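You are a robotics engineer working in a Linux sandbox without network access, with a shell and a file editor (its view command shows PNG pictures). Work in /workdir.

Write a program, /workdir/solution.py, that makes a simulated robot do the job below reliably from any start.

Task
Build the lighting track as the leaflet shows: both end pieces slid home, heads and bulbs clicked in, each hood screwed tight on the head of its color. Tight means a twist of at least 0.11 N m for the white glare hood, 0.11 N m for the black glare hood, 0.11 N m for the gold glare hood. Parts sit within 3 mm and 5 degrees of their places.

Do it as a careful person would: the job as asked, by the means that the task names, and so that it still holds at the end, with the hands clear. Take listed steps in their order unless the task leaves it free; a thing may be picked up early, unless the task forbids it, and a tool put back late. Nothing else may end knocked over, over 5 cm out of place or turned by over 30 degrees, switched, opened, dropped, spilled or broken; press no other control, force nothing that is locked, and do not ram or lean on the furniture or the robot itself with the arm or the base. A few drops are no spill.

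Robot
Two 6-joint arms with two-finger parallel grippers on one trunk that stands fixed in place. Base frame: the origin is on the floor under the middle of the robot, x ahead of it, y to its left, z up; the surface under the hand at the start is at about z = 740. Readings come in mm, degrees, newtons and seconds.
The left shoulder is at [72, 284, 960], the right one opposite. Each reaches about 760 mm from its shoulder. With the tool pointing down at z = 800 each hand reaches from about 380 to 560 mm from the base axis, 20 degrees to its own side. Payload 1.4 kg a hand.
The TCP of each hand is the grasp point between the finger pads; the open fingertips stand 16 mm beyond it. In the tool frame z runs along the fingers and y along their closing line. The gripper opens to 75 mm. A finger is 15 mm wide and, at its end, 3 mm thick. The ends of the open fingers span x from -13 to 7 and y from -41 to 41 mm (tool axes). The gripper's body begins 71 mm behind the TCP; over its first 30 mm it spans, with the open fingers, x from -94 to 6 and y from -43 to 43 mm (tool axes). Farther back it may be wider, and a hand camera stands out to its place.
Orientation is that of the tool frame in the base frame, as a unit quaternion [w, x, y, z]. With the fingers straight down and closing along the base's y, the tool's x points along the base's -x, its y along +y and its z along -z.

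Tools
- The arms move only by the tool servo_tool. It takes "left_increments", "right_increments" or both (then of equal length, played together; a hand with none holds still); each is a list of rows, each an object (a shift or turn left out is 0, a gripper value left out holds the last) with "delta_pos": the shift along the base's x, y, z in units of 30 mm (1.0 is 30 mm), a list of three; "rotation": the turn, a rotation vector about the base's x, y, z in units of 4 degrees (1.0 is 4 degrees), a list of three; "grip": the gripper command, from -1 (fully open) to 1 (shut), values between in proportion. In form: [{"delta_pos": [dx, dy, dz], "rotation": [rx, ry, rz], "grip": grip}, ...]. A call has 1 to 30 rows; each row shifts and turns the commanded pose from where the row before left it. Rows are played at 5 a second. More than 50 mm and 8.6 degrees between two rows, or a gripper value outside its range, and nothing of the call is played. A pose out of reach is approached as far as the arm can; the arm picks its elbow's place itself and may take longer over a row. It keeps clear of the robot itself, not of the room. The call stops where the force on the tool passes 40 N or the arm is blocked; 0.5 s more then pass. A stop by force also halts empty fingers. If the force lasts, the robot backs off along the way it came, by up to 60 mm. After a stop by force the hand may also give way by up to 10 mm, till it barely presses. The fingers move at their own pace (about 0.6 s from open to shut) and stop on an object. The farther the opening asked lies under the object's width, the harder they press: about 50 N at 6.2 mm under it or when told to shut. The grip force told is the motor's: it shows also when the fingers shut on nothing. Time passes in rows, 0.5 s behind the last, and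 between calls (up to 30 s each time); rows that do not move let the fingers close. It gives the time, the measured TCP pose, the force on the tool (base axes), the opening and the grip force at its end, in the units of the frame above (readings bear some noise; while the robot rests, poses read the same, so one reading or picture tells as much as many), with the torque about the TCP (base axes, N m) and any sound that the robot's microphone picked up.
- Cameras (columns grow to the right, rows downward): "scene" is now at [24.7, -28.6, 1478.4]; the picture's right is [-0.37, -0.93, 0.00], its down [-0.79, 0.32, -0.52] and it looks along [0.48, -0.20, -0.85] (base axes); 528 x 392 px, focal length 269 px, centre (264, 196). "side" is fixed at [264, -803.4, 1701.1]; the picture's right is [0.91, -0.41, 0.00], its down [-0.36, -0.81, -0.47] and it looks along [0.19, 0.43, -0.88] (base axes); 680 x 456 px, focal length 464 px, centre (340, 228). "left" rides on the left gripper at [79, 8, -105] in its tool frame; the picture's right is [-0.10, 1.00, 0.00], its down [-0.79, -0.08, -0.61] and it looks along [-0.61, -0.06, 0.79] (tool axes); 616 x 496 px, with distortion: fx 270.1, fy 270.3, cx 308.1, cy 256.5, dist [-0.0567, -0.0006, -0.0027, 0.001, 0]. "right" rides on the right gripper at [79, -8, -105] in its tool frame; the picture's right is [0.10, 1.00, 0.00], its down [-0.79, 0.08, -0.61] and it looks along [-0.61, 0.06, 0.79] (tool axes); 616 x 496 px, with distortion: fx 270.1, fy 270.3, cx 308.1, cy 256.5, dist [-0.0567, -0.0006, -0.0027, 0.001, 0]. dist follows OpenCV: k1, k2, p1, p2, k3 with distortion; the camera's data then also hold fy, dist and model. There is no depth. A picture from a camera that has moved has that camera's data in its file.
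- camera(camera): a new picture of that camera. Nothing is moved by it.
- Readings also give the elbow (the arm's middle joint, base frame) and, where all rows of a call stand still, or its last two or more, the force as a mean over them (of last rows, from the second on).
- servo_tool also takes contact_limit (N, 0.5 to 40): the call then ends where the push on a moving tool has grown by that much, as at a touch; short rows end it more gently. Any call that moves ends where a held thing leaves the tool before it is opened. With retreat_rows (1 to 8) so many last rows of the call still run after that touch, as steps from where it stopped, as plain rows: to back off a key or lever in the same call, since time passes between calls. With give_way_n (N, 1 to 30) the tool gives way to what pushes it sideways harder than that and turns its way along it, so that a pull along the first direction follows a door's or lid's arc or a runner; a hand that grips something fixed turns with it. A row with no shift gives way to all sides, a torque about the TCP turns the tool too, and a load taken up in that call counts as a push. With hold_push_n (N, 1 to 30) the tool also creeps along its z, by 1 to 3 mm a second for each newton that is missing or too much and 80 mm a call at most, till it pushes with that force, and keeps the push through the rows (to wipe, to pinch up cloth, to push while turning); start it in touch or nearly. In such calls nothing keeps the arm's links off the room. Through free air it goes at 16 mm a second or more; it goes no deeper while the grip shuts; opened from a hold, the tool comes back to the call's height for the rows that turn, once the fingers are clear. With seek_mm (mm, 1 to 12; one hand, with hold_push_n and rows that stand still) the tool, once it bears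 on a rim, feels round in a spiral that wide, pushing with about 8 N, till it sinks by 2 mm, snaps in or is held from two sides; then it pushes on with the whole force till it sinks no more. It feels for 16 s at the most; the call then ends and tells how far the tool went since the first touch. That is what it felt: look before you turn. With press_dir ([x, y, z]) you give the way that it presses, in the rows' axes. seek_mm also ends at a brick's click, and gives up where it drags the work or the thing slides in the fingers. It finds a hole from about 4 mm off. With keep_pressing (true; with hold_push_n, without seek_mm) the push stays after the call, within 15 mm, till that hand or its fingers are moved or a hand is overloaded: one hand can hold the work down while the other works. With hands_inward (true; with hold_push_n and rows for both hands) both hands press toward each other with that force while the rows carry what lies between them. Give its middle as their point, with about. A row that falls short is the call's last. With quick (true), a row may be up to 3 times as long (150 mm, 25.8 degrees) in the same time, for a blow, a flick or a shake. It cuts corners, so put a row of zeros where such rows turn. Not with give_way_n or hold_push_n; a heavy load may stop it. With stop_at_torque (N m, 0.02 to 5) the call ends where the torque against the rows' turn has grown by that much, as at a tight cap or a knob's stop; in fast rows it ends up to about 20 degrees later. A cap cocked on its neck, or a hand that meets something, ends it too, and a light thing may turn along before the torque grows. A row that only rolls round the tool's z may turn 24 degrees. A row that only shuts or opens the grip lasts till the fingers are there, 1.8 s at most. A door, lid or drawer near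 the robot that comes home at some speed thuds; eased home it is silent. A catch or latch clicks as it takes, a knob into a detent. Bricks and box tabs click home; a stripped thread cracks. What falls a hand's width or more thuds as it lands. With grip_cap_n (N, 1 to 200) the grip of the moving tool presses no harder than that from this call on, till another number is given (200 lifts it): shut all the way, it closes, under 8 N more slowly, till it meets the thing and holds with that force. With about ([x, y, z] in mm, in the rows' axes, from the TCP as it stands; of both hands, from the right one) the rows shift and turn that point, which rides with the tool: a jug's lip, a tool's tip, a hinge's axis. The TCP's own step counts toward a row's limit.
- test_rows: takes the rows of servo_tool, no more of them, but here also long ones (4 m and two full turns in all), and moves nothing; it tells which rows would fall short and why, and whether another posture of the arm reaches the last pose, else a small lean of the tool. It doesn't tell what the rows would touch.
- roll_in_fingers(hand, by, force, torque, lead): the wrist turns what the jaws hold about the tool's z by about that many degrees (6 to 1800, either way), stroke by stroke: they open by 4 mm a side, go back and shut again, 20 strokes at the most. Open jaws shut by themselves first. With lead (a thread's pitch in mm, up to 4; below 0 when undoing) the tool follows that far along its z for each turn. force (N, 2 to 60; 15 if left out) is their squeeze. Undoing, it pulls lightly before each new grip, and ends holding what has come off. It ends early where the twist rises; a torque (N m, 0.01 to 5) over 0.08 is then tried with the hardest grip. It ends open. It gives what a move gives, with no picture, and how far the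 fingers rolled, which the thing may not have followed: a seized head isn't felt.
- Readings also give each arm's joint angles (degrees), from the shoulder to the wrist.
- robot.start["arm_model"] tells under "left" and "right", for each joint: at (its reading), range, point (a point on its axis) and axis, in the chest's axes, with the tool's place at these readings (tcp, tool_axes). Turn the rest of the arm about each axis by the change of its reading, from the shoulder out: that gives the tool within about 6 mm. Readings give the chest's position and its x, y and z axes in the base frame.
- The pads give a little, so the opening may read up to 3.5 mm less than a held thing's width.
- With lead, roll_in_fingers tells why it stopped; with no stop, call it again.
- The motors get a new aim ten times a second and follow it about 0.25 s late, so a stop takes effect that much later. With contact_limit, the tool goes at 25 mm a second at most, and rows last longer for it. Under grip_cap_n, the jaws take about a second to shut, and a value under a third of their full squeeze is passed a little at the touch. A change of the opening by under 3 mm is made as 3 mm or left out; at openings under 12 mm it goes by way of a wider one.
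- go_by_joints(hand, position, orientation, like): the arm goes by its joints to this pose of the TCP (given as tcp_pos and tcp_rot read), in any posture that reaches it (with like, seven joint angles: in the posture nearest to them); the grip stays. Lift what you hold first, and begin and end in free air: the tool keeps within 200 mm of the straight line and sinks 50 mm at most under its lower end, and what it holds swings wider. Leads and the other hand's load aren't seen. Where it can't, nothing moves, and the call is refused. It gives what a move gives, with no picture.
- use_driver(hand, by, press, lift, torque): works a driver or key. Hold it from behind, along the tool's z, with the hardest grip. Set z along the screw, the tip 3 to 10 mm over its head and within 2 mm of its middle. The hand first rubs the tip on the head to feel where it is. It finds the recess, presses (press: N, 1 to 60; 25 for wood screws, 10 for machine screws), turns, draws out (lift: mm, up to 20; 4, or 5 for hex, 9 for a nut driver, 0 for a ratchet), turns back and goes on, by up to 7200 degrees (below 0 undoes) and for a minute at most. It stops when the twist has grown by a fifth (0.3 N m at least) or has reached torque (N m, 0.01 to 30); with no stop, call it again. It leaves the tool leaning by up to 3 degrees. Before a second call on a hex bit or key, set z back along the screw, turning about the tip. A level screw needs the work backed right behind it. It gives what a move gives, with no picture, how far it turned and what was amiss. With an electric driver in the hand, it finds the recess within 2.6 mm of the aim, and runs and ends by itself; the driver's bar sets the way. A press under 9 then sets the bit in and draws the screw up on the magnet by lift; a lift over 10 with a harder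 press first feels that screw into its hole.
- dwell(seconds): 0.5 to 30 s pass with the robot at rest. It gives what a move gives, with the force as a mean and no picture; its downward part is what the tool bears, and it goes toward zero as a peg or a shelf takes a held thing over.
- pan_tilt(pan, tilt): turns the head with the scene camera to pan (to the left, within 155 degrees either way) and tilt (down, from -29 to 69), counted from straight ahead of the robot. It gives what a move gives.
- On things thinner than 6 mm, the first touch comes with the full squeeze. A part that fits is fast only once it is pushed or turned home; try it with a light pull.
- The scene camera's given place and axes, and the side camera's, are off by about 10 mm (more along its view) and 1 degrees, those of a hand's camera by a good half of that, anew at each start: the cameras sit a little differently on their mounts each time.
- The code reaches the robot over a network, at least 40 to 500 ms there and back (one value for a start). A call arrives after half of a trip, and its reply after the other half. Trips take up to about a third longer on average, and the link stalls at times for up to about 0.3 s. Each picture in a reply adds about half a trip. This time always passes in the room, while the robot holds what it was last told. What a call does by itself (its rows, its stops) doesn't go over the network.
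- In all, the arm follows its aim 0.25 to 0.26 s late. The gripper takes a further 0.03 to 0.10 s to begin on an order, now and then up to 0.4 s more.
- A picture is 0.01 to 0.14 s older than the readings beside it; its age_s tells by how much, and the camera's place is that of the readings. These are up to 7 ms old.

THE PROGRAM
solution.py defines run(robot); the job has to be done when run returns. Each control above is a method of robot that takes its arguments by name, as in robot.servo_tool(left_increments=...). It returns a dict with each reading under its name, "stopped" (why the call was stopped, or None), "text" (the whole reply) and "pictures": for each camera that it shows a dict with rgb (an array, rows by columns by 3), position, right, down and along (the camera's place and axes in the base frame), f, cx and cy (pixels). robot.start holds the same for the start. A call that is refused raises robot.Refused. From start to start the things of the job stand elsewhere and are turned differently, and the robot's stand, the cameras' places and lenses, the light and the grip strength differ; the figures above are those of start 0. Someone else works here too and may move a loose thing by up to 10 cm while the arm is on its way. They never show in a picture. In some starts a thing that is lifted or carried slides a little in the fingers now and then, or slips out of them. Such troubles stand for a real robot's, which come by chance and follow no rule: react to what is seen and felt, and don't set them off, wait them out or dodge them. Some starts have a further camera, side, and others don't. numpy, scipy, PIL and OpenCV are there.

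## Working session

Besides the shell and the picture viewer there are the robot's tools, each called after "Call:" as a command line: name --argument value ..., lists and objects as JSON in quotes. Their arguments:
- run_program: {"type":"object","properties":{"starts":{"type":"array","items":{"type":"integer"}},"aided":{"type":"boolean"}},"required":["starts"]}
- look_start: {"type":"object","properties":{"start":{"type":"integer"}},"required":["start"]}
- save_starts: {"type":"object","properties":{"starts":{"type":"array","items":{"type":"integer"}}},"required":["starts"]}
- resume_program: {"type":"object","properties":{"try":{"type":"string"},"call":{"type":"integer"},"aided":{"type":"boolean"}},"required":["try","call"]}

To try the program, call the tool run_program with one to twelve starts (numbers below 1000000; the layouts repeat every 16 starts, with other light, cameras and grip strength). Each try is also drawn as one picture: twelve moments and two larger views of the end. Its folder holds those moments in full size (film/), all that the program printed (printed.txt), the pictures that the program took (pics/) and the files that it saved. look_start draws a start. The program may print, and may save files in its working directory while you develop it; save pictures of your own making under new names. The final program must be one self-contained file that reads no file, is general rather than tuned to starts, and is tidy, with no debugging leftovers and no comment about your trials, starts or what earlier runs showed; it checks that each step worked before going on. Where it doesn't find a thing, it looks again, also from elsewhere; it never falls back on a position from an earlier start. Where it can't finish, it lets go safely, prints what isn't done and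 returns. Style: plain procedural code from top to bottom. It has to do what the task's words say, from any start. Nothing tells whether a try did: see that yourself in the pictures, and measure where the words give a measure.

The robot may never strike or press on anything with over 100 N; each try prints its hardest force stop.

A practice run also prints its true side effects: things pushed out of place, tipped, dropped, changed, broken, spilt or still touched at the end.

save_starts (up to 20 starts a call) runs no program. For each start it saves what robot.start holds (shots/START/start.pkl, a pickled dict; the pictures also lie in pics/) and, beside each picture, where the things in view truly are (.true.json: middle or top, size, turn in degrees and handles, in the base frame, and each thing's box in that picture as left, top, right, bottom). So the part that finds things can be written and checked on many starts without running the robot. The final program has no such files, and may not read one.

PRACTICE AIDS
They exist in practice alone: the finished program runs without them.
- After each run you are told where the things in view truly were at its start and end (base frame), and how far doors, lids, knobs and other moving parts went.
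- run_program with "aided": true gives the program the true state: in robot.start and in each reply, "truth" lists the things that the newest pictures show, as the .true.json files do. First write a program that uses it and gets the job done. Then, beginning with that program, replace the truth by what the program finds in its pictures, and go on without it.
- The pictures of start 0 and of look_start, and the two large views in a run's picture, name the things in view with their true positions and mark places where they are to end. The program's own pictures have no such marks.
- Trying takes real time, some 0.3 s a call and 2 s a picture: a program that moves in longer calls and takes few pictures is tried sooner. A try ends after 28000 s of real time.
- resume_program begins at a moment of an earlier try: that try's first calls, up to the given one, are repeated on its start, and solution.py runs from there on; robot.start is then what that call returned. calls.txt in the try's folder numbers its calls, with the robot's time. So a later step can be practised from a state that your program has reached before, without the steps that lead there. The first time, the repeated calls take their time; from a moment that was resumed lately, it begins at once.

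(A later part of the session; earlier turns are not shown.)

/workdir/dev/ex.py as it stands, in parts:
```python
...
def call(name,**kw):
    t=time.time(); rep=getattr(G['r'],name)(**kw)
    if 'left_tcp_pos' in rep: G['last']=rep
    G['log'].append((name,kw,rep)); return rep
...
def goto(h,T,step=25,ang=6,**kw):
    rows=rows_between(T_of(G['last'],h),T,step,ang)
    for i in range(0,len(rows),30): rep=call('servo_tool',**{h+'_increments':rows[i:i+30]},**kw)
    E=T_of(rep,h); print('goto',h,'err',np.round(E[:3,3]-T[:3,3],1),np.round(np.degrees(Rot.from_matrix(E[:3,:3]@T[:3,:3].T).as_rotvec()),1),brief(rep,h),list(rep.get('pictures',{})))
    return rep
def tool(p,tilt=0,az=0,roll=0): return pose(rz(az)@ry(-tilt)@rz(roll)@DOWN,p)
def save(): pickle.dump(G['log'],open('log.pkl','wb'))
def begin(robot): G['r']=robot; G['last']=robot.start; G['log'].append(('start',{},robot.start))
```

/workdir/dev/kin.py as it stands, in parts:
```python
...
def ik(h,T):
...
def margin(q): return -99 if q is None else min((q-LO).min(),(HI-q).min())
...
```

```bash
cd /workdir/runs/003_start3; grep -E "^goto|^\{" printed.txt | cut -c1-420; cat calls.txt | cut -c1-150; sed -n '/^goto/{n;p;q}' printed.txt | head; grep -n dict_keys printed.txt | cut -c1-600; python3 -c "
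import cv2,numpy as np
a=[cv2.imread('pics/%s.png'%n) for n in ['002_right','004_right','007_right','011_left','013_left','015_left']]
cv2.imwrite('/workdir/pics/a.png',np.vstack([np.hstack(a[:3]),np.hstack(a[3:])]))"
```

```text
goto right err [-40.4 -16.9  11.4] [ 0.3  2.8 -4.1] t=3.0 pos=[519.6, -36.9, 911.4] F=[-2.7, -1.5, 1.1] Tq=[0.08, -0.04, -0.04] w=75.0 ff=0.1 stopped=None []
goto right err [-120.3  -17.5  -28.3] [ 0.6  2.7 10.9] t=4.0 pos=[519.7, -37.5, 911.7] F=[-1.7, -1.1, 0.6] Tq=[0.06, -0.03, -0.02] w=75.0 ff=0.1 stopped=None []
goto right err [-130.6  -97.3   11.1] [ 3.8 -6.5  0.9] t=5.0 pos=[519.4, -37.3, 911.1] F=[-2.1, -1.2, 1.8] Tq=[0.06, -0.07, -0.02] w=75.0 ff=0.0 stopped=None []
goto right err [ 1.9 -1.3 -3.5] [-0.6 -0.1 -0.3] t=8.2 pos=[401.9, -301.3, 946.5] F=[6.7, -0.3, 1.0] Tq=[0.05, -0.03, -0.06] w=75.0 ff=0.1 stopped=None []
goto left err [-99.5 -14.4   9.3] [-1.   5.3  2. ] t=10.9 pos=[540.5, 145.6, 939.3] F=[-1.8, 0.4, -0.5] Tq=[-0.07, -0.02, 0.11] w=75.0 ff=0.0 stopped=None []
goto left err [59.9  2.2 26.7] [ -0.5 -15.8  -2.6] t=12.7 pos=[459.9, 152.2, 906.7] F=[-8.1, 3.4, -2.3] Tq=[0.06, -0.05, -0.03] w=75.0 ff=0.1 stopped=None []
goto left err [-4.1  3.  -1.3] [ 0.8  1.8 -0.1] t=15.1 pos=[295.9, 183.0, 838.7] F=[4.0, -0.4, -1.9] Tq=[0.05, -0.02, -0.06] w=75.0 ff=0.2 stopped=None []
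{'stopped': None, 'text': 'left hand would fall short: row 1 (row 1: joint 4 at its end (1 is at the shoulder); short by 477.0 mm and 0.0 degrees; no clear posture reaches the last pose from here)', 'left hand would fall short': 'row 1 (row 1: joint 4 at its end (1 is at the shoulder); short by 477.0 mm and 0.0 degrees; no clear posture reaches the last pose from here)', 'truth': [{'name': 'power feed', 'centre': [25
1 3.0 s servo_tool
2 3.2 s camera
3 4.0 s servo_tool
4 4.2 s camera
5 5.0 s servo_tool
6 5.2 s camera
7 8.2 s servo_tool
8 10.9 s servo_tool
9 11.0 s camera
10 12.7 s servo_tool
11 12.8 s camera
12 15.1 s servo_tool
13 15.2 s camera
14 15.4 s test_rows
15 16.7 s pan_tilt
16 17.8 s dwell
time: 3.0
25:dict_keys(['stopped', 'text', 'time', 'left_tcp_pos', 'left_tcp_rot', 'left_contact_force', 'left_ft_torque', 'left_width', 'left_finger_force', 'left_joint angles', 'left_elbow', 'right_tcp_pos', 'right_tcp_rot', 'right_contact_force', 'right_ft_torque', 'right_width', 'right_finger_force', 'right_joint angles', 'right_elbow', 'right hand out of reach, approached as far as the arm can', "right joints allow a turn about the tool's z of", 'chest position', 'chest axes', 'head pan, tilt', 'truth', 'pictures'])
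27:dict_keys(['stopped', 'text', 'taken', 'truth', 'pictures'])
```

View /workdir/pics/a.png

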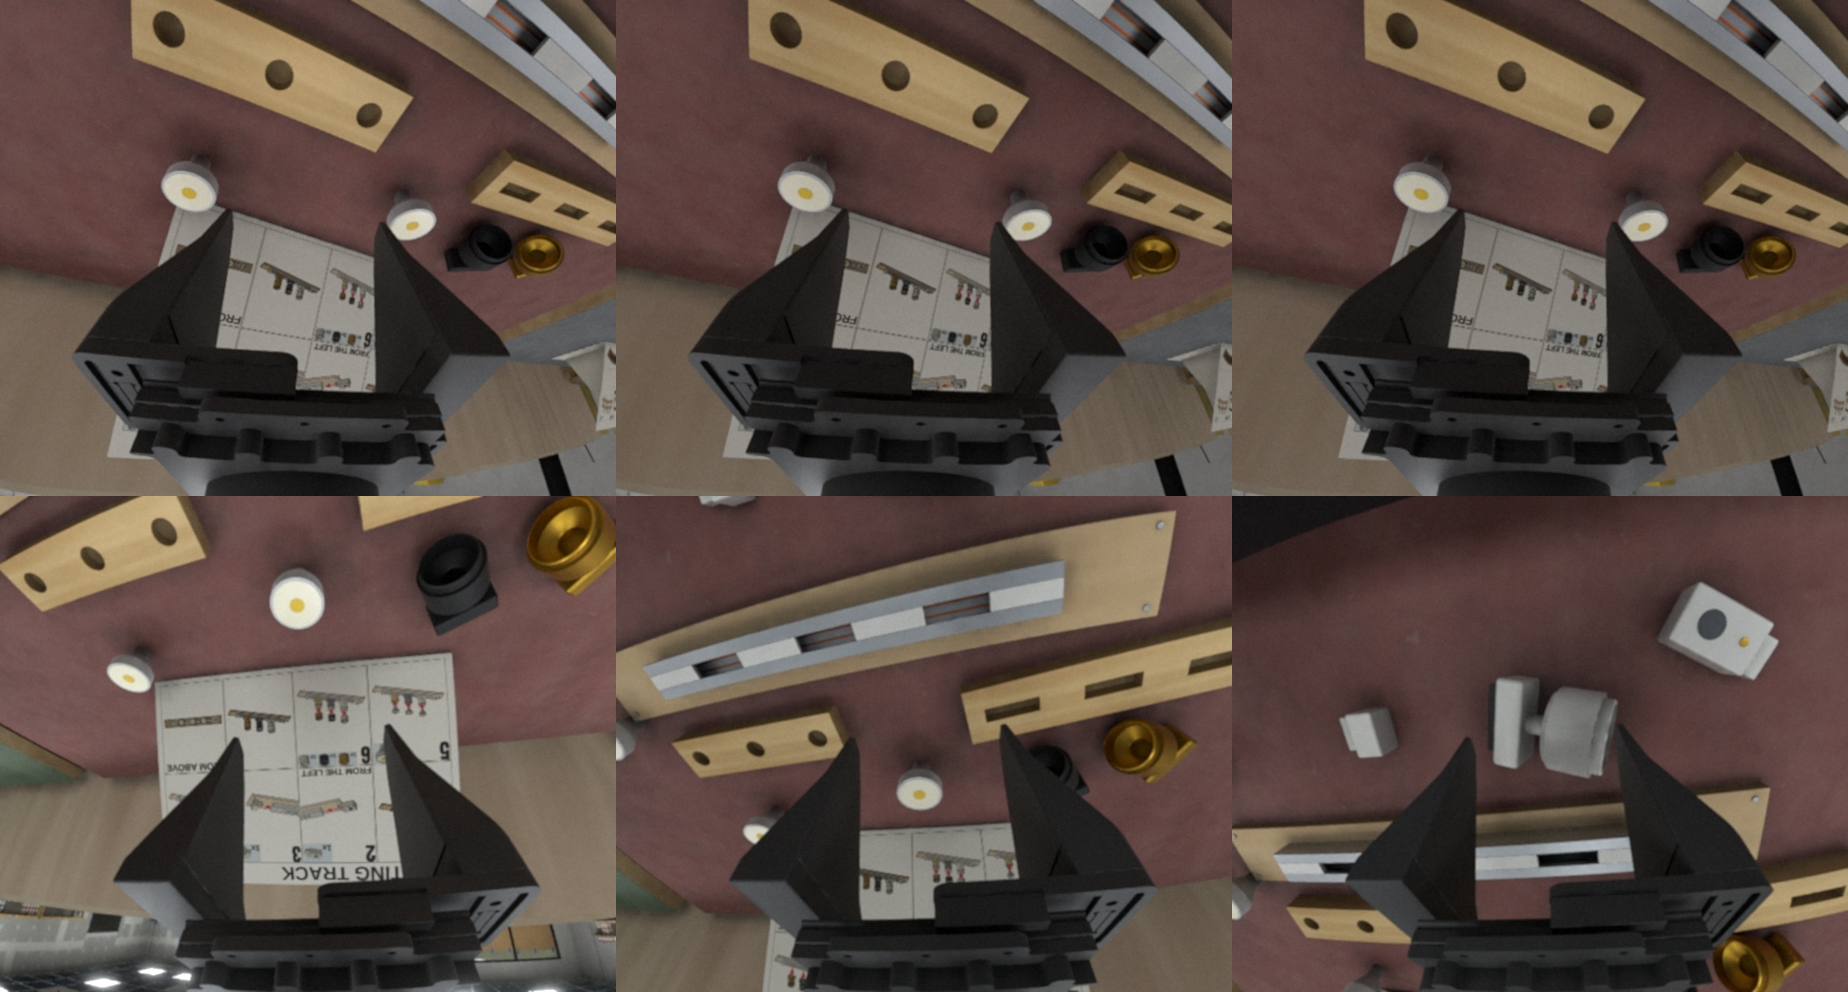

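```bash
cd /workdir/dev; cat > e1.py <<'E'
def view(h,T):
    q=ik(h,T); print('margin',margin(q))
    if margin(q)<1: return
    goto(h,T); goto(h,T); call('camera',camera=h)
def run(robot):
    begin(robot)
    goto('right',tool([400,-300,950],0,0))
    view('left',tool([690,210,900],52,-5))
    view('left',tool([700,210,980],65,-5))
    view('left',tool([680,90,900],55,-15))
    view('left',tool([690,90,980],68,-15))
    goto('left',tool([450,300,950],10,0))
    view('right',tool([650,0,900],58,20))
    view('right',tool([660,0,980],72,20))
    goto('right',tool([400,-300,950],0,0))
    # white head
    view('left',tool([340,180,830],0,0))
    view('left',tool([297,140,830],0,-90))
    view('left',tool([297,220,830],0,80))
    # feed
    view('left',tool([270,330,800],0,58))
    view('left',tool([245,270,800],0,-110))
    view('left',tool([290,290,800],0,-30))
    # track end
    view('left',tool([400,200,830],0,-90))
    view('left',tool([440,140,810],0,0))
    view('left',tool([430,140,810],-20,0))
    goto('left',tool([450,300,950],10,0))
    view('right',tool([480,-222,810],20,0))
    view('right',tool([460,-222,830],-15,0))
    view('right',tool([320,-399,820],0,0))
    view('right',tool([300,40,790],0,60))
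    view('right',tool([300,10,790],0,-30))
    save()
E
cat kin.py ex.py e1.py > ../solution.py
```

```text
(no output)
```

Call:
run_program --starts '[3]'

```text
start 3: the program ran to its end; ended at 90 s after 61 calls; force stops 0; side effects: none; picture: runs/004_start3/film.png
truly, at the start (base frame, mm): power feed middle [254.0, 302.0, 753.0], turned 58.0 degrees; end cap middle [286.0, 26.0, 753.0], turned 87.0 degrees; white track head middle [297.0, 178.0, 766.0], turned 166.0 degrees; black track head middle [613.0, 266.0, 766.0], turned -64.0 degrees; gold track head middle [587.0, 369.0, 766.0], turned -33.0 degrees; spot bulb middle [451.0, -222.0, 765.0], turned -29.0 degrees; spot bulb middle [626.0, -115.0, 765.0], turned -33.0 degrees; spot bulb middle [582.0, 114.0, 765.0], turned -58.0 degrees; white glare hood middle [466.0, -326.0, 763.0], turned -136.0 degrees; black glare hood middle [288.0, -210.0, 763.0], turned 10.0 degrees; gold glare hood middle [307.0, -399.0, 763.0], turned -38.0 degrees; bulb block middle [508.0, -65.0, 751.0], turned -90.0 degrees; head block middle [503.0, 317.0, 751.0], turned -85.0 degrees
truly, at the end (base frame, mm): power feed middle [325.0, 294.0, 753.0], turned 57.0 degrees; end cap middle [286.0, 26.0, 753.0], turned 87.0 degrees; white track head middle [297.0, 178.0, 766.0], turned 166.0 degrees; black track head middle [613.0, 266.0, 766.0], turned -64.0 degrees; gold track head middle [587.0, 369.0, 766.0], turned -33.0 degrees; spot bulb middle [451.0, -222.0, 765.0], turned -29.0 degrees; spot bulb middle [626.0, -115.0, 765.0], turned -33.0 degrees; spot bulb middle [582.0, 114.0, 765.0], turned -58.0 degrees; white glare hood middle [466.0, -326.0, 763.0], turned -136.0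 degrees; black glare hood middle [288.0, -210.0, 763.0], turned 10.0 degrees; gold glare hood middle [307.0, -399.0, 763.0], turned -38.0 degrees; head block middle [503.0, 317.0, 751.0], turned -85.0 degrees; bulb block middle [508.0, -65.0, 751.0], turned -90.0 degrees; leaflet middle [789.0, 69.0, 873.0], turned -94.0 degrees
50835
goto left err [-1.1  1.4 -0.2] [-0.2 -1.   2.3] t=62.0 pos=[398.9, 201.4, 829.8] F=[-4.5, 2.1, 0.7] Tq=[-0.07, 0.0, 0.05] w=75.0 ff=0.1 stopped=None []
goto left err [-0.4  0.3  0.4] [ 0.2  0.  -0.4] t=62.8 pos=[399.6, 200.3, 830.4] F=[-5.2, 2.7, 0.3] Tq=[-0.04, -0.02, 0.04] w=75.0 ff=0.1 stopped=None []
margin 31.780935451441977
goto left err [2.7 1.7 1.2] [-0.2 -0.3 -2.6] t=66.8 pos=[442.7, 141.7, 811.2] F=[-6.1, 2.6, 0.8] Tq=[0.0, -0.04, -0.06] w=75.0 ff=0.1 stopped=None []
goto left err [ 0.8 -0.7  0.6] [-0.1  0.1  0.7] t=67.6 pos=[440.8, 139.3, 810.6] F=[0.0, -0.1, 1.9] Tq=[-0.02, -0.02, -0.08] w=75.0 ff=0.0 stopped=None []
margin -0.7474715879496046
goto left err [ 0.6 -1.8 -5.7] [-0.   0.5  1.7] t=70.2 pos=[450.6, 298.2, 944.3] F=[0.7, -0.4, -2.6] Tq=[-0.01, -0.05, 0.05] w=75.0 ff=0.0 stopped=None []
margin 61.634453645867566
goto right err [-7.6 -2.2  1.2] [-0.1  1.4  0.8] t=72.6 pos=[472.4, -224.2, 811.2] F=[0.9, -0.4, 1.4] Tq=[0.02, 0.07, 0.05] w=75.0 ff=0.1 stopped=None []
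goto right err [ 1.2  1.6 -0.6] [-0.  -0.3  0.2] t=73.5 pos=[481.2, -220.4, 809.4] F=[0.0, 0.4, 0.5] Tq=[0.02, 0.08, 0.06] w=75.0 ff=0.0 stopped=None []
margin 1.6500385330874394
goto right err [14.3 -0.7 -5. ] [-0.9 -3.7 -0.7] t=75.5 pos=[474.3, -222.7, 825.0] F=[-8.0, -1.0, 0.1] Tq=[-0.05, -0.05, -0.03] w=75.0 ff=0.1 stopped=None []
goto right err [-10.2  -0.5  -0.2] [-0.5  2.2 -0.1] t=76.3 pos=[449.8, -222.5, 829.8] F=[9.5, 1.5, -1.7] Tq=[-0.06, -0.1, -0.01] w=75.0 ff=0.1 stopped=None []
margin 47.213367640034264
goto right err [-5.8  0.3  2.3] [ 0.8  1.9 -0.5] t=78.9 pos=[314.2, -398.7, 822.3] F=[3.7, -0.5, -0.2] Tq=[0.06, 0.06, -0.07] w=75.0 ff=0.2 stopped=None []
goto right err [ 1.9 -2.1  0.3] [ 0.  -0.2  0.5] t=79.8 pos=[321.9, -401.1, 820.3] F=[3.7, -2.5, -0.3] Tq=[0.04, 0.05, -0.02] w=75.0 ff=0.1 stopped=None []
margin 33.78459787918385
goto right err [4.5 5.7 0.1] [ 1.9 -0.9 -0.1] t=84.3 pos=[304.5, 45.7, 790.1] F=[-4.1, -5.3, 1.4] Tq=[0.07, 0.01, -0.07] w=75.0 ff=0.0 stopped=None []
goto right err [ 0.4 -0.8  0. ] [-0.   0.3  0.1] t=85.1 pos=[300.4, 39.2, 790.0] F=[-3.8, -6.2, 1.0] Tq=[0.07, 0.05, -0.03] w=75.0 ff=0.0 stopped=None []
margin 41.99863603320918
goto right err [-2.7 -7.3 -2. ] [-0.7  1.4  1.9] t=89.1 pos=[297.3, 2.7, 788.0] F=[3.7, 3.7, -0.8] Tq=[-0.11, -0.02, 0.02] w=75.0 ff=0.0 stopped=None []
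goto right err [-1.4  1.8  0.2] [ 0.3  0.2 -0.6] t=89.9 pos=[298.6, 11.8, 790.2] F=[4.9, 3.9, -1.9] Tq=[-0.06, 0.04, 0.05] w=75.0 ff=0.0 stopped=None []
```

```bash
cd /workdir/runs/004*; ls pics/*.png | tr '\n' ' '; cut -c1-170 printed.txt | head -30
```

```text
pics/000_left.png pics/000_right.png pics/000_scene.png pics/000_side.png pics/005_left.png pics/008_left.png pics/012_left.png pics/015_left.png pics/020_right.png pics/024_right.png pics/029_left.png pics/033_left.png pics/037_left.png pics/040_left.png pics/044_left.png pics/048_left.png pics/051_left.png pics/055_left.png pics/060_right.png pics/063_right.png pics/067_right.png pics/071_right.png pics/075_right.png goto right err [ 1.8  1.  -1.2] [-0.1 -0.7 -1. ] t=2.2 pos=[401.8, -299.0, 948.8] F=[-5.3, 0.3, -1.6] Tq=[0.02, -0.05, -0.06] w=75.0 ff=0.1 stopped=None []
margin 60.30625783620786
goto left err [-4.2 -0.7 -1.2] [0.  1.4 0.9] t=6.1 pos=[685.8, 209.3, 898.8] F=[-8.2, 1.2, 0.2] Tq=[-0.01, 0.07, 0.03] w=75.0 ff=0.0 stopped=None []
goto left err [ 1.5 -0.6  1.1] [ 0.1 -0.4 -0.3] t=7.0 pos=[691.5, 209.4, 901.1] F=[-2.2, -0.3, 1.6] Tq=[0.03, 0.09, 0.05] w=75.0 ff=0.0 stopped=None []
margin 67.28197094654676
goto left err [-0.8  0.8 -7.4] [-0.2  0.5 -0.3] t=8.6 pos=[699.2, 210.8, 972.6] F=[2.3, -0.5, -0.2] Tq=[-0.01, 0.1, 0.03] w=75.0 ff=0.0 stopped=None []
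goto left err [ 1.1 -0.6  0.1] [-0.2 -0.5 -0.3] t=9.4 pos=[701.1, 209.4, 980.1] F=[1.0, 0.7, -0.9] Tq=[-0.03, 0.06, -0.01] w=75.0 ff=0.0 stopped=None []
margin 56.65661258971333
goto left err [ 1.4 -3.1 12.4] [-0.2 -1.9 -0.8] t=11.5 pos=[681.4, 86.9, 912.4] F=[-9.0, 3.1, -0.3] Tq=[0.02, -0.08, -0.07] w=75.0 ff=0.0 stopped=None []
goto left err [ 1.  -0.3 -1.7] [ 0.3  0.2 -0.2] t=12.3 pos=[681.0, 89.7, 898.3] F=[-10.4, 3.4, -0.5] Tq=[0.01, -0.09, -0.07] w=75.0 ff=0.2 stopped=None []
margin 64.09893223055788
goto left err [ -3.3   1.6 -12. ] [-0.1  2.   0.3] t=14.0 pos=[686.7, 91.6, 968.0] F=[9.0, -2.5, 0.2] Tq=[-0.07, 0.1, -0.04] w=75.0 ff=0.0 stopped=None []
goto left err [-0.4  0.6  0.4] [-0.5 -0.2  0. ] t=14.8 pos=[689.6, 90.6, 980.4] F=[8.6, -3.2, 1.2] Tq=[-0.03, 0.14, -0.03] w=75.0 ff=0.0 stopped=None []
goto left err [7.6 1.2 3.7] [ 0.8 -2.1  0.2] t=18.2 pos=[457.6, 301.2, 953.7] F=[6.2, 0.2, 1.0] Tq=[0.03, -0.03, 0.05] w=75.0 ff=0.0 stopped=None []
margin 58.21345896785715
goto right err [-6.2 -1.1 -1.7] [-0.2  1.7  0.2] t=22.0 pos=[643.8, -1.1, 898.3] F=[-7.3, -4.8, 1.2] Tq=[-0.01, 0.13, 0.0] w=75.0 ff=0.1 stopped=None []
goto right err [ 0.4 -0.   1.4] [-0.1 -0.5  0.1] t=22.9 pos=[650.4, -0.0, 901.4] F=[-5.3, -3.7, 1.9] Tq=[0.04, 0.09, 0.04] w=75.0 ff=0.1 stopped=None []
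margin 66.7713252836104
goto right err [ 2.1 -0.4 -7.3] [-0.2  0.6  0.1] t=24.5 pos=[662.1, -0.4, 972.7] F=[7.4, 4.6, 0.0] Tq=[0.01, 0.11, 0.03] w=75.0 ff=0.0 stopped=None []
goto right err [0.9 0.8 1. ] [ 0.2 -0.5  0.3] t=25.3 pos=[660.9, 0.8, 981.0] F=[7.6, 3.7, 0.2] Tq=[-0.01, 0.12, 0.05] w=75.0 ff=0.1 stopped=None []
goto right err [ 6.6  3.2 10.3] [-0.5 -2.2 -0.3] t=29.3 pos=[406.6, -296.8, 960.3] F=[-6.2, 1.1, -1.0] Tq=[0.07, -0.05, -0.05] w=75.0 ff=0.1 stopped=None []
margin 42.78153347751132
goto left err [-3.5  3.1  4.6] [ 0.5  0.5 -1.1] t=31.7 pos=[336.5, 183.1, 834.6] F=[-0.2, 0.8, 1.6] Tq=[0.11, 0.02, -0.01] w=75.0 ff=0.0 stopped=None []
goto left err [ 0.8 -0.8 -0.3] [-0.1 -0.2  0.2] t=32.5 pos=[340.8, 179.2, 829.7] F=[-0.9, 1.0, 2.9] Tq=[0.07, 0.02, -0.04] w=75.0 ff=0.1 stopped=None []
margin 45.55198026467397
goto left err [ 1.6 -0.2 -2.1] [0.4 0.9 1.6] t=36.6 pos=[298.6, 139.8, 827.9] F=[3.5, -3.6, -0.9] Tq=[0.04, 0.0, 0.02] w=75.0 ff=0.0 stopped=None []
goto left err [-1.2  0.2  0.1] [-0.1  0.4 -0.3] t=37.5 pos=[295.8, 140.2, 830.1] F=[4.4, -2.4, -1.1] Tq=[0.04, 0.01, 0.05] w=75.0 ff=0.1 stopped=None []
margin 29.47556065999173
goto left err [-3.   0.1  0.8] [ 0.4  1.1 -2.4] t=44.0 pos=[294.0, 220.1, 830.8] F=[3.7, -1.8, -0.5] Tq=[0.04, 0.05, -0.03] w=75.0 ff=0.0 stopped=None []
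goto left err [ 0.7  0.6 -0.5] [0.2 0.3 0.9] t=45.0 pos=[297.7, 220.6, 829.5] F=[3.1, -1.9, -0.5] Tq=[0.06, 0.05, -0.05] w=75.0 ff=0.0 stopped=None []
```

```bash
cd /workdir/runs/004_start3; cat > /workdir/dev/mont.py <<'E'
import cv2,numpy as np,sys
def mont(files,cols=3,out='/workdir/pics/a.png',rot=True,crop=None,scale=1):
    a=[]
    for f in files:
        im=cv2.imread(f) if isinstance(f,str) else f.copy()
        if crop: im=im[crop[1]:crop[3],crop[0]:crop[2]]
        if rot: im=cv2.rotate(im,cv2.ROTATE_180)
        if scale!=1: im=cv2.resize(im,None,fx=scale,fy=scale,interpolation=cv2.INTER_CUBIC if scale>1 else cv2.INTER_AREA)
        im=np.ascontiguousarray(im)
        if isinstance(f,str): cv2.putText(im,f.split('/')[-1][:-4],(4,14),0,.5,(0,255,255),1)
        a.append(im)
    H=max(i.shape[0] for i in a); W=max(i.shape[1] for i in a)
    a=[cv2.copyMakeBorder(i,0,H-i.shape[0],0,W-i.shape[1],0) for i in a]
    while len(a)%cols: a.append(a[0]*0)
    cv2.imwrite(out,np.vstack([np.hstack(a[i:i+cols]) for i in range(0,len(a),cols)]))
E
python3 -c "
import sys; sys.path.insert(0,'/workdir/dev')
from mont import mont
mont(['pics/%s.png'%n for n in ['005_left','008_left','012_left','015_left','020_right','024_right']],crop=(40,0,580,380),scale=1.2)
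mont(['pics/%s.png'%n for n in ['029_left','033_left','037_left','040_left','044_left','048_left','051_left','055_left','060_right','063_right','067_right','071_right']],crop=(60,0,560,340),out='/workdir/pics/b.png',scale=1.2)
"
```

```text
(no output)
```

View /workdir/pics/a.png

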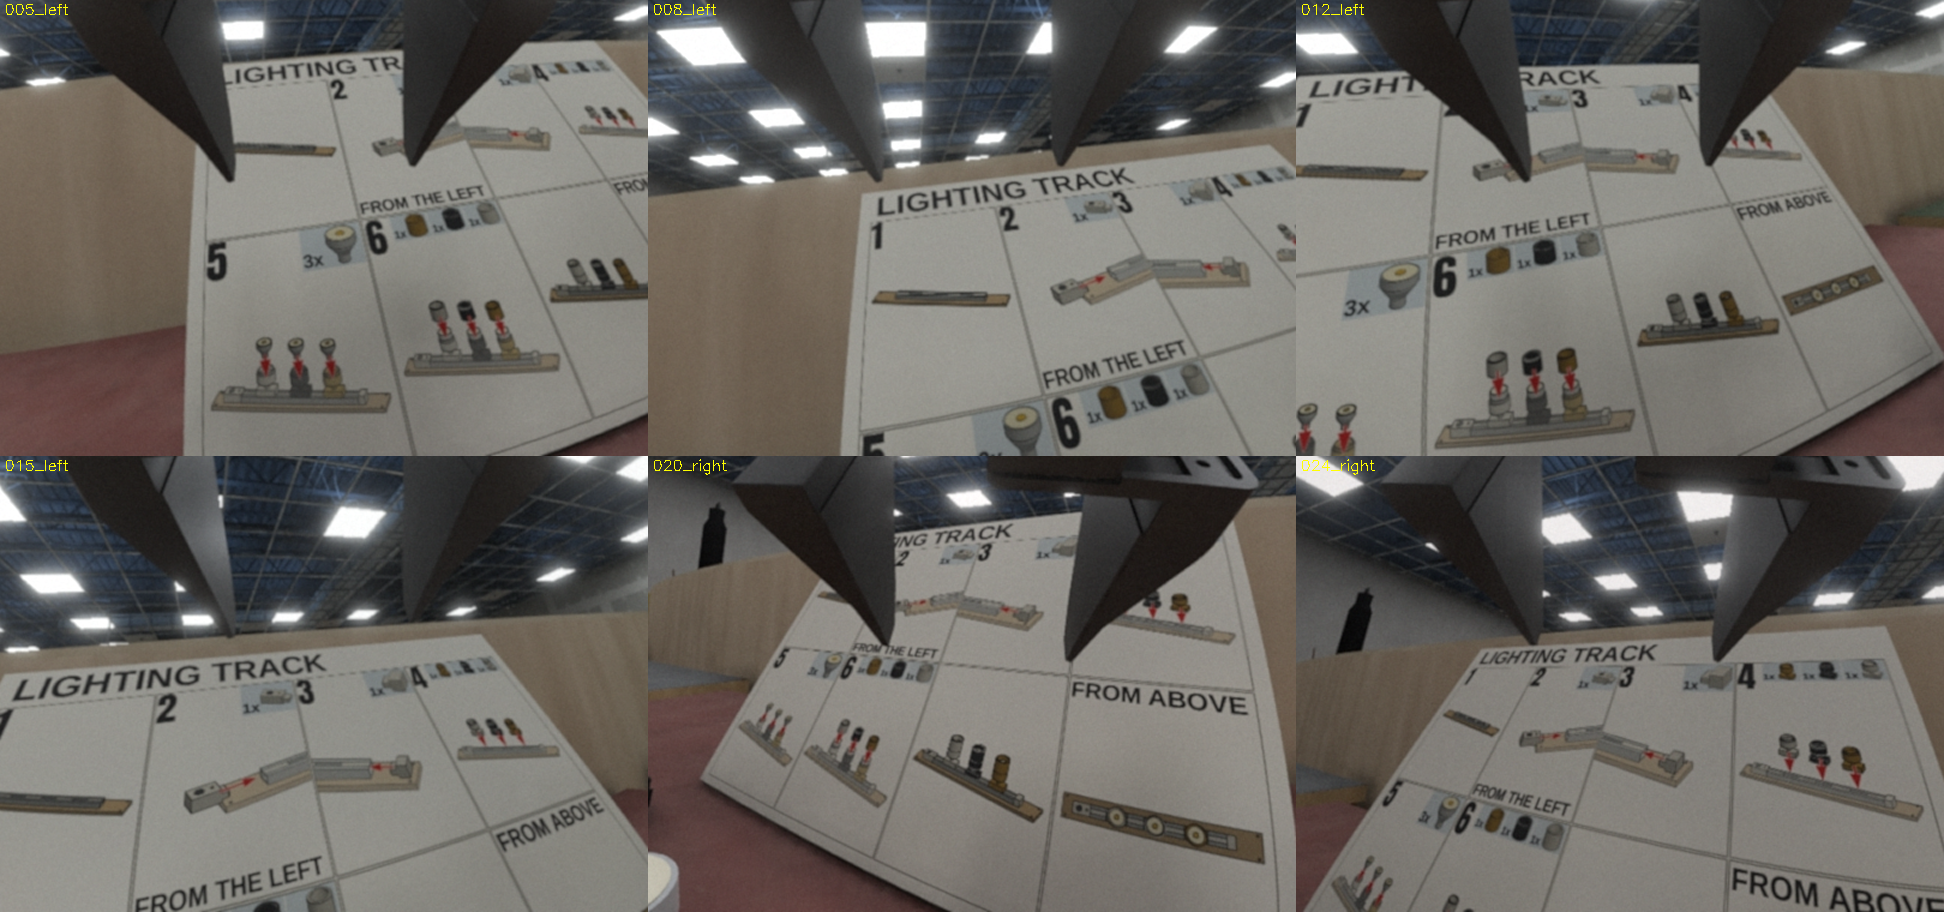

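View /workdir/pics/b.png

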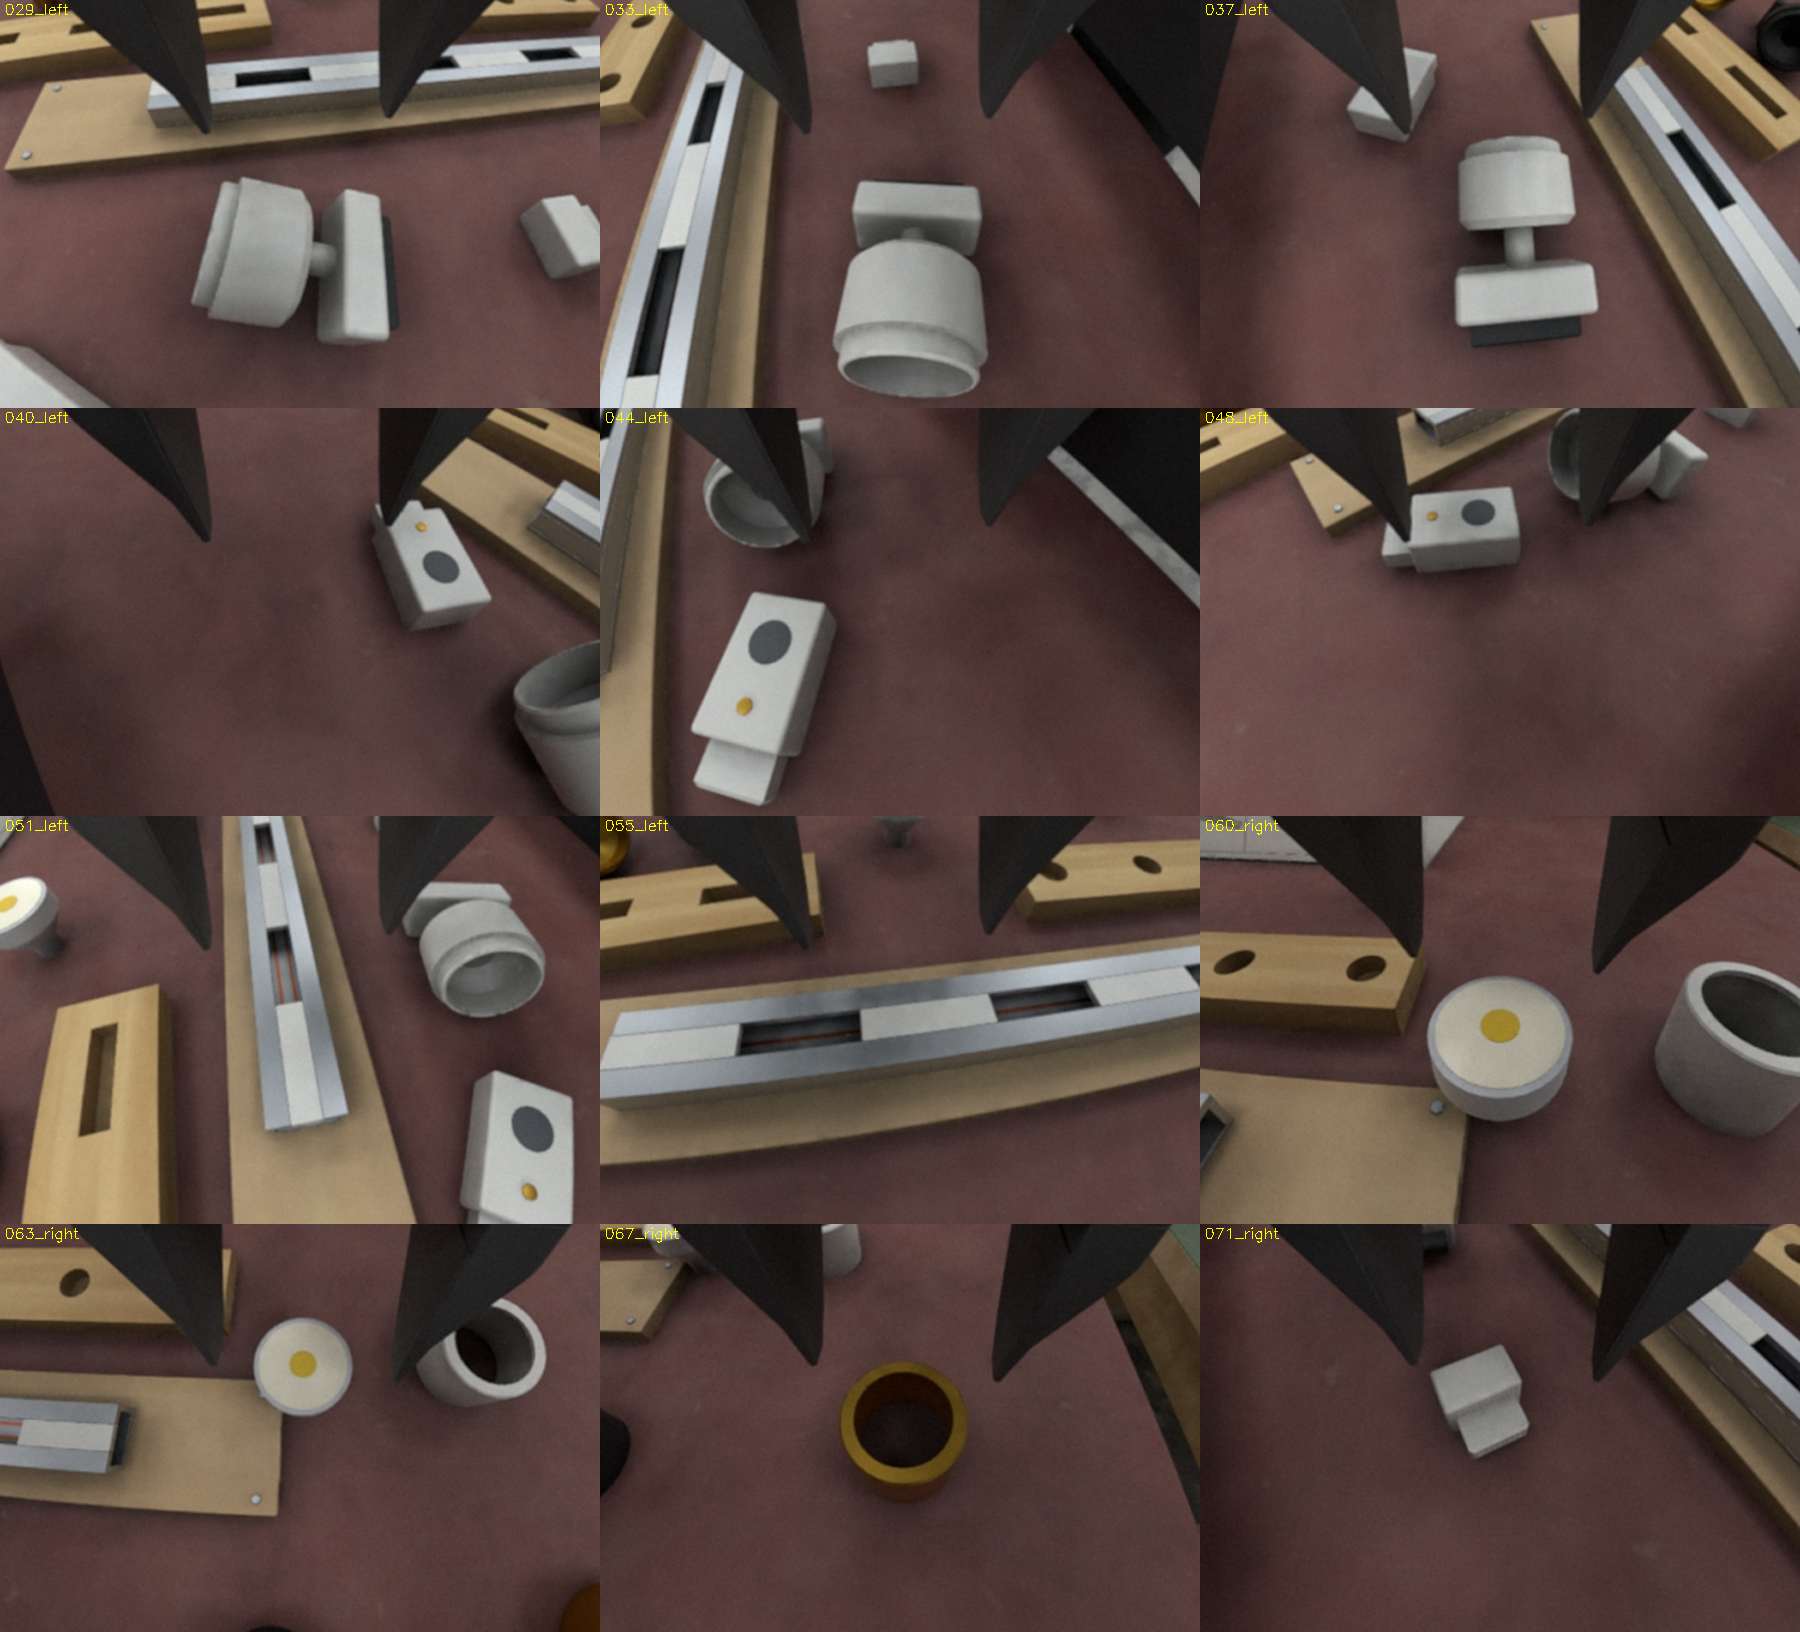

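```bash
cd /workdir
cd dev; python3 - <<'E'
import pickle,numpy as np
np.set_printoptions(precision=1,suppress=True)
d=pickle.load(open('../shots/0/start.pkl','rb'))['pictures']['side']
def bp(u,v,z):
    u=u/4+200; v=v/4+30
    r=d['along']+d['right']*(u-d['cx'])/d['f']+d['down']*(v-d['cy'])/d['f']
    return d['position']+r*(z-d['position'][2])/r[2]
for n,z,P in [('board',748,[(292,385),(400,350),(788,1088),(663,1143)]),('track',770,[(367,457),(420,440),(683,950),(627,977)]),('slots',770,[(428,513),(455,572),(500,650),(530,717),(575,800),(610,875)]),('hb',762,[(370,190),(447,168),(602,466),(515,497)]),('hbs',762,[(420,197),(444,250),(468,294),(493,350),(520,398),(546,458)]),('bb',762,[(644,688),(724,658),(897,955),(808,995)]),('bbh',762,[(703,707),(766,818),(833,937)])]:
    print(n,[bp(*p,z) for p in P])
E
cd ../runs/004_start3; python3 -c "
import sys; sys.path.insert(0,'/workdir/dev')
from mont import mont
import cv2
ims=[cv2.imread('pics/037_left.png')[30:250,190:390],cv2.imread('pics/029_left.png')[30:220,210:420],cv2.imread('pics/044_left.png')[0:200,340:500],cv2.imread('pics/071_right.png')[120:260,260:400],cv2.imread('pics/063_right.png')[90:230,400:600],cv2.imread('pics/051_left.png')[150:310,80:250]]
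mont(ims,scale=3)"
```

```text
board [array([434.4,   7.2, 748. ]), array([510.3,   5.8, 748. ]), array([ 509.2, -555.4,  748. ]), array([ 434.9, -555.3,  748. ])]
track [array([453.3, -85.3, 770. ]), array([488.7, -86.4, 770. ]), array([ 487.6, -468.2,  770. ]), array([ 453.2, -470. ,  770. ])]
slots [array([ 471.9, -141. ,  770. ]), array([ 470.1, -188.4,  770. ]), array([ 473. , -250.8,  770. ]), array([ 470.7, -300.1,  770. ]), array([ 472.1, -360.3,  770. ]), array([ 470.4, -411.1,  770. ])]
hb [array([541.2, 135.7, 762. ]), array([597.8, 133.3, 762. ]), array([ 587.8, -146.5,  762. ]), array([ 528. , -146.2,  762. ])]
hbs [array([570.3, 115.4, 762. ]), array([566.6,  63.4, 762. ]), array([566.2,  20.4, 762. ]), array([562.3, -31. , 762. ]), array([562.4, -75. , 762. ]), array([ 558.1, -126.2,  762. ])]
bb [array([ 541.8, -305.2,  762. ]), array([ 594.2, -305.8,  762. ]), array([ 595.1, -515.9,  762. ]), array([ 539.7, -516.7,  762. ])]
bbh [array([ 567.8, -331.1,  762. ]), array([ 568.1, -411.5,  762. ]), array([ 568.2, -492.1,  762. ])]
```

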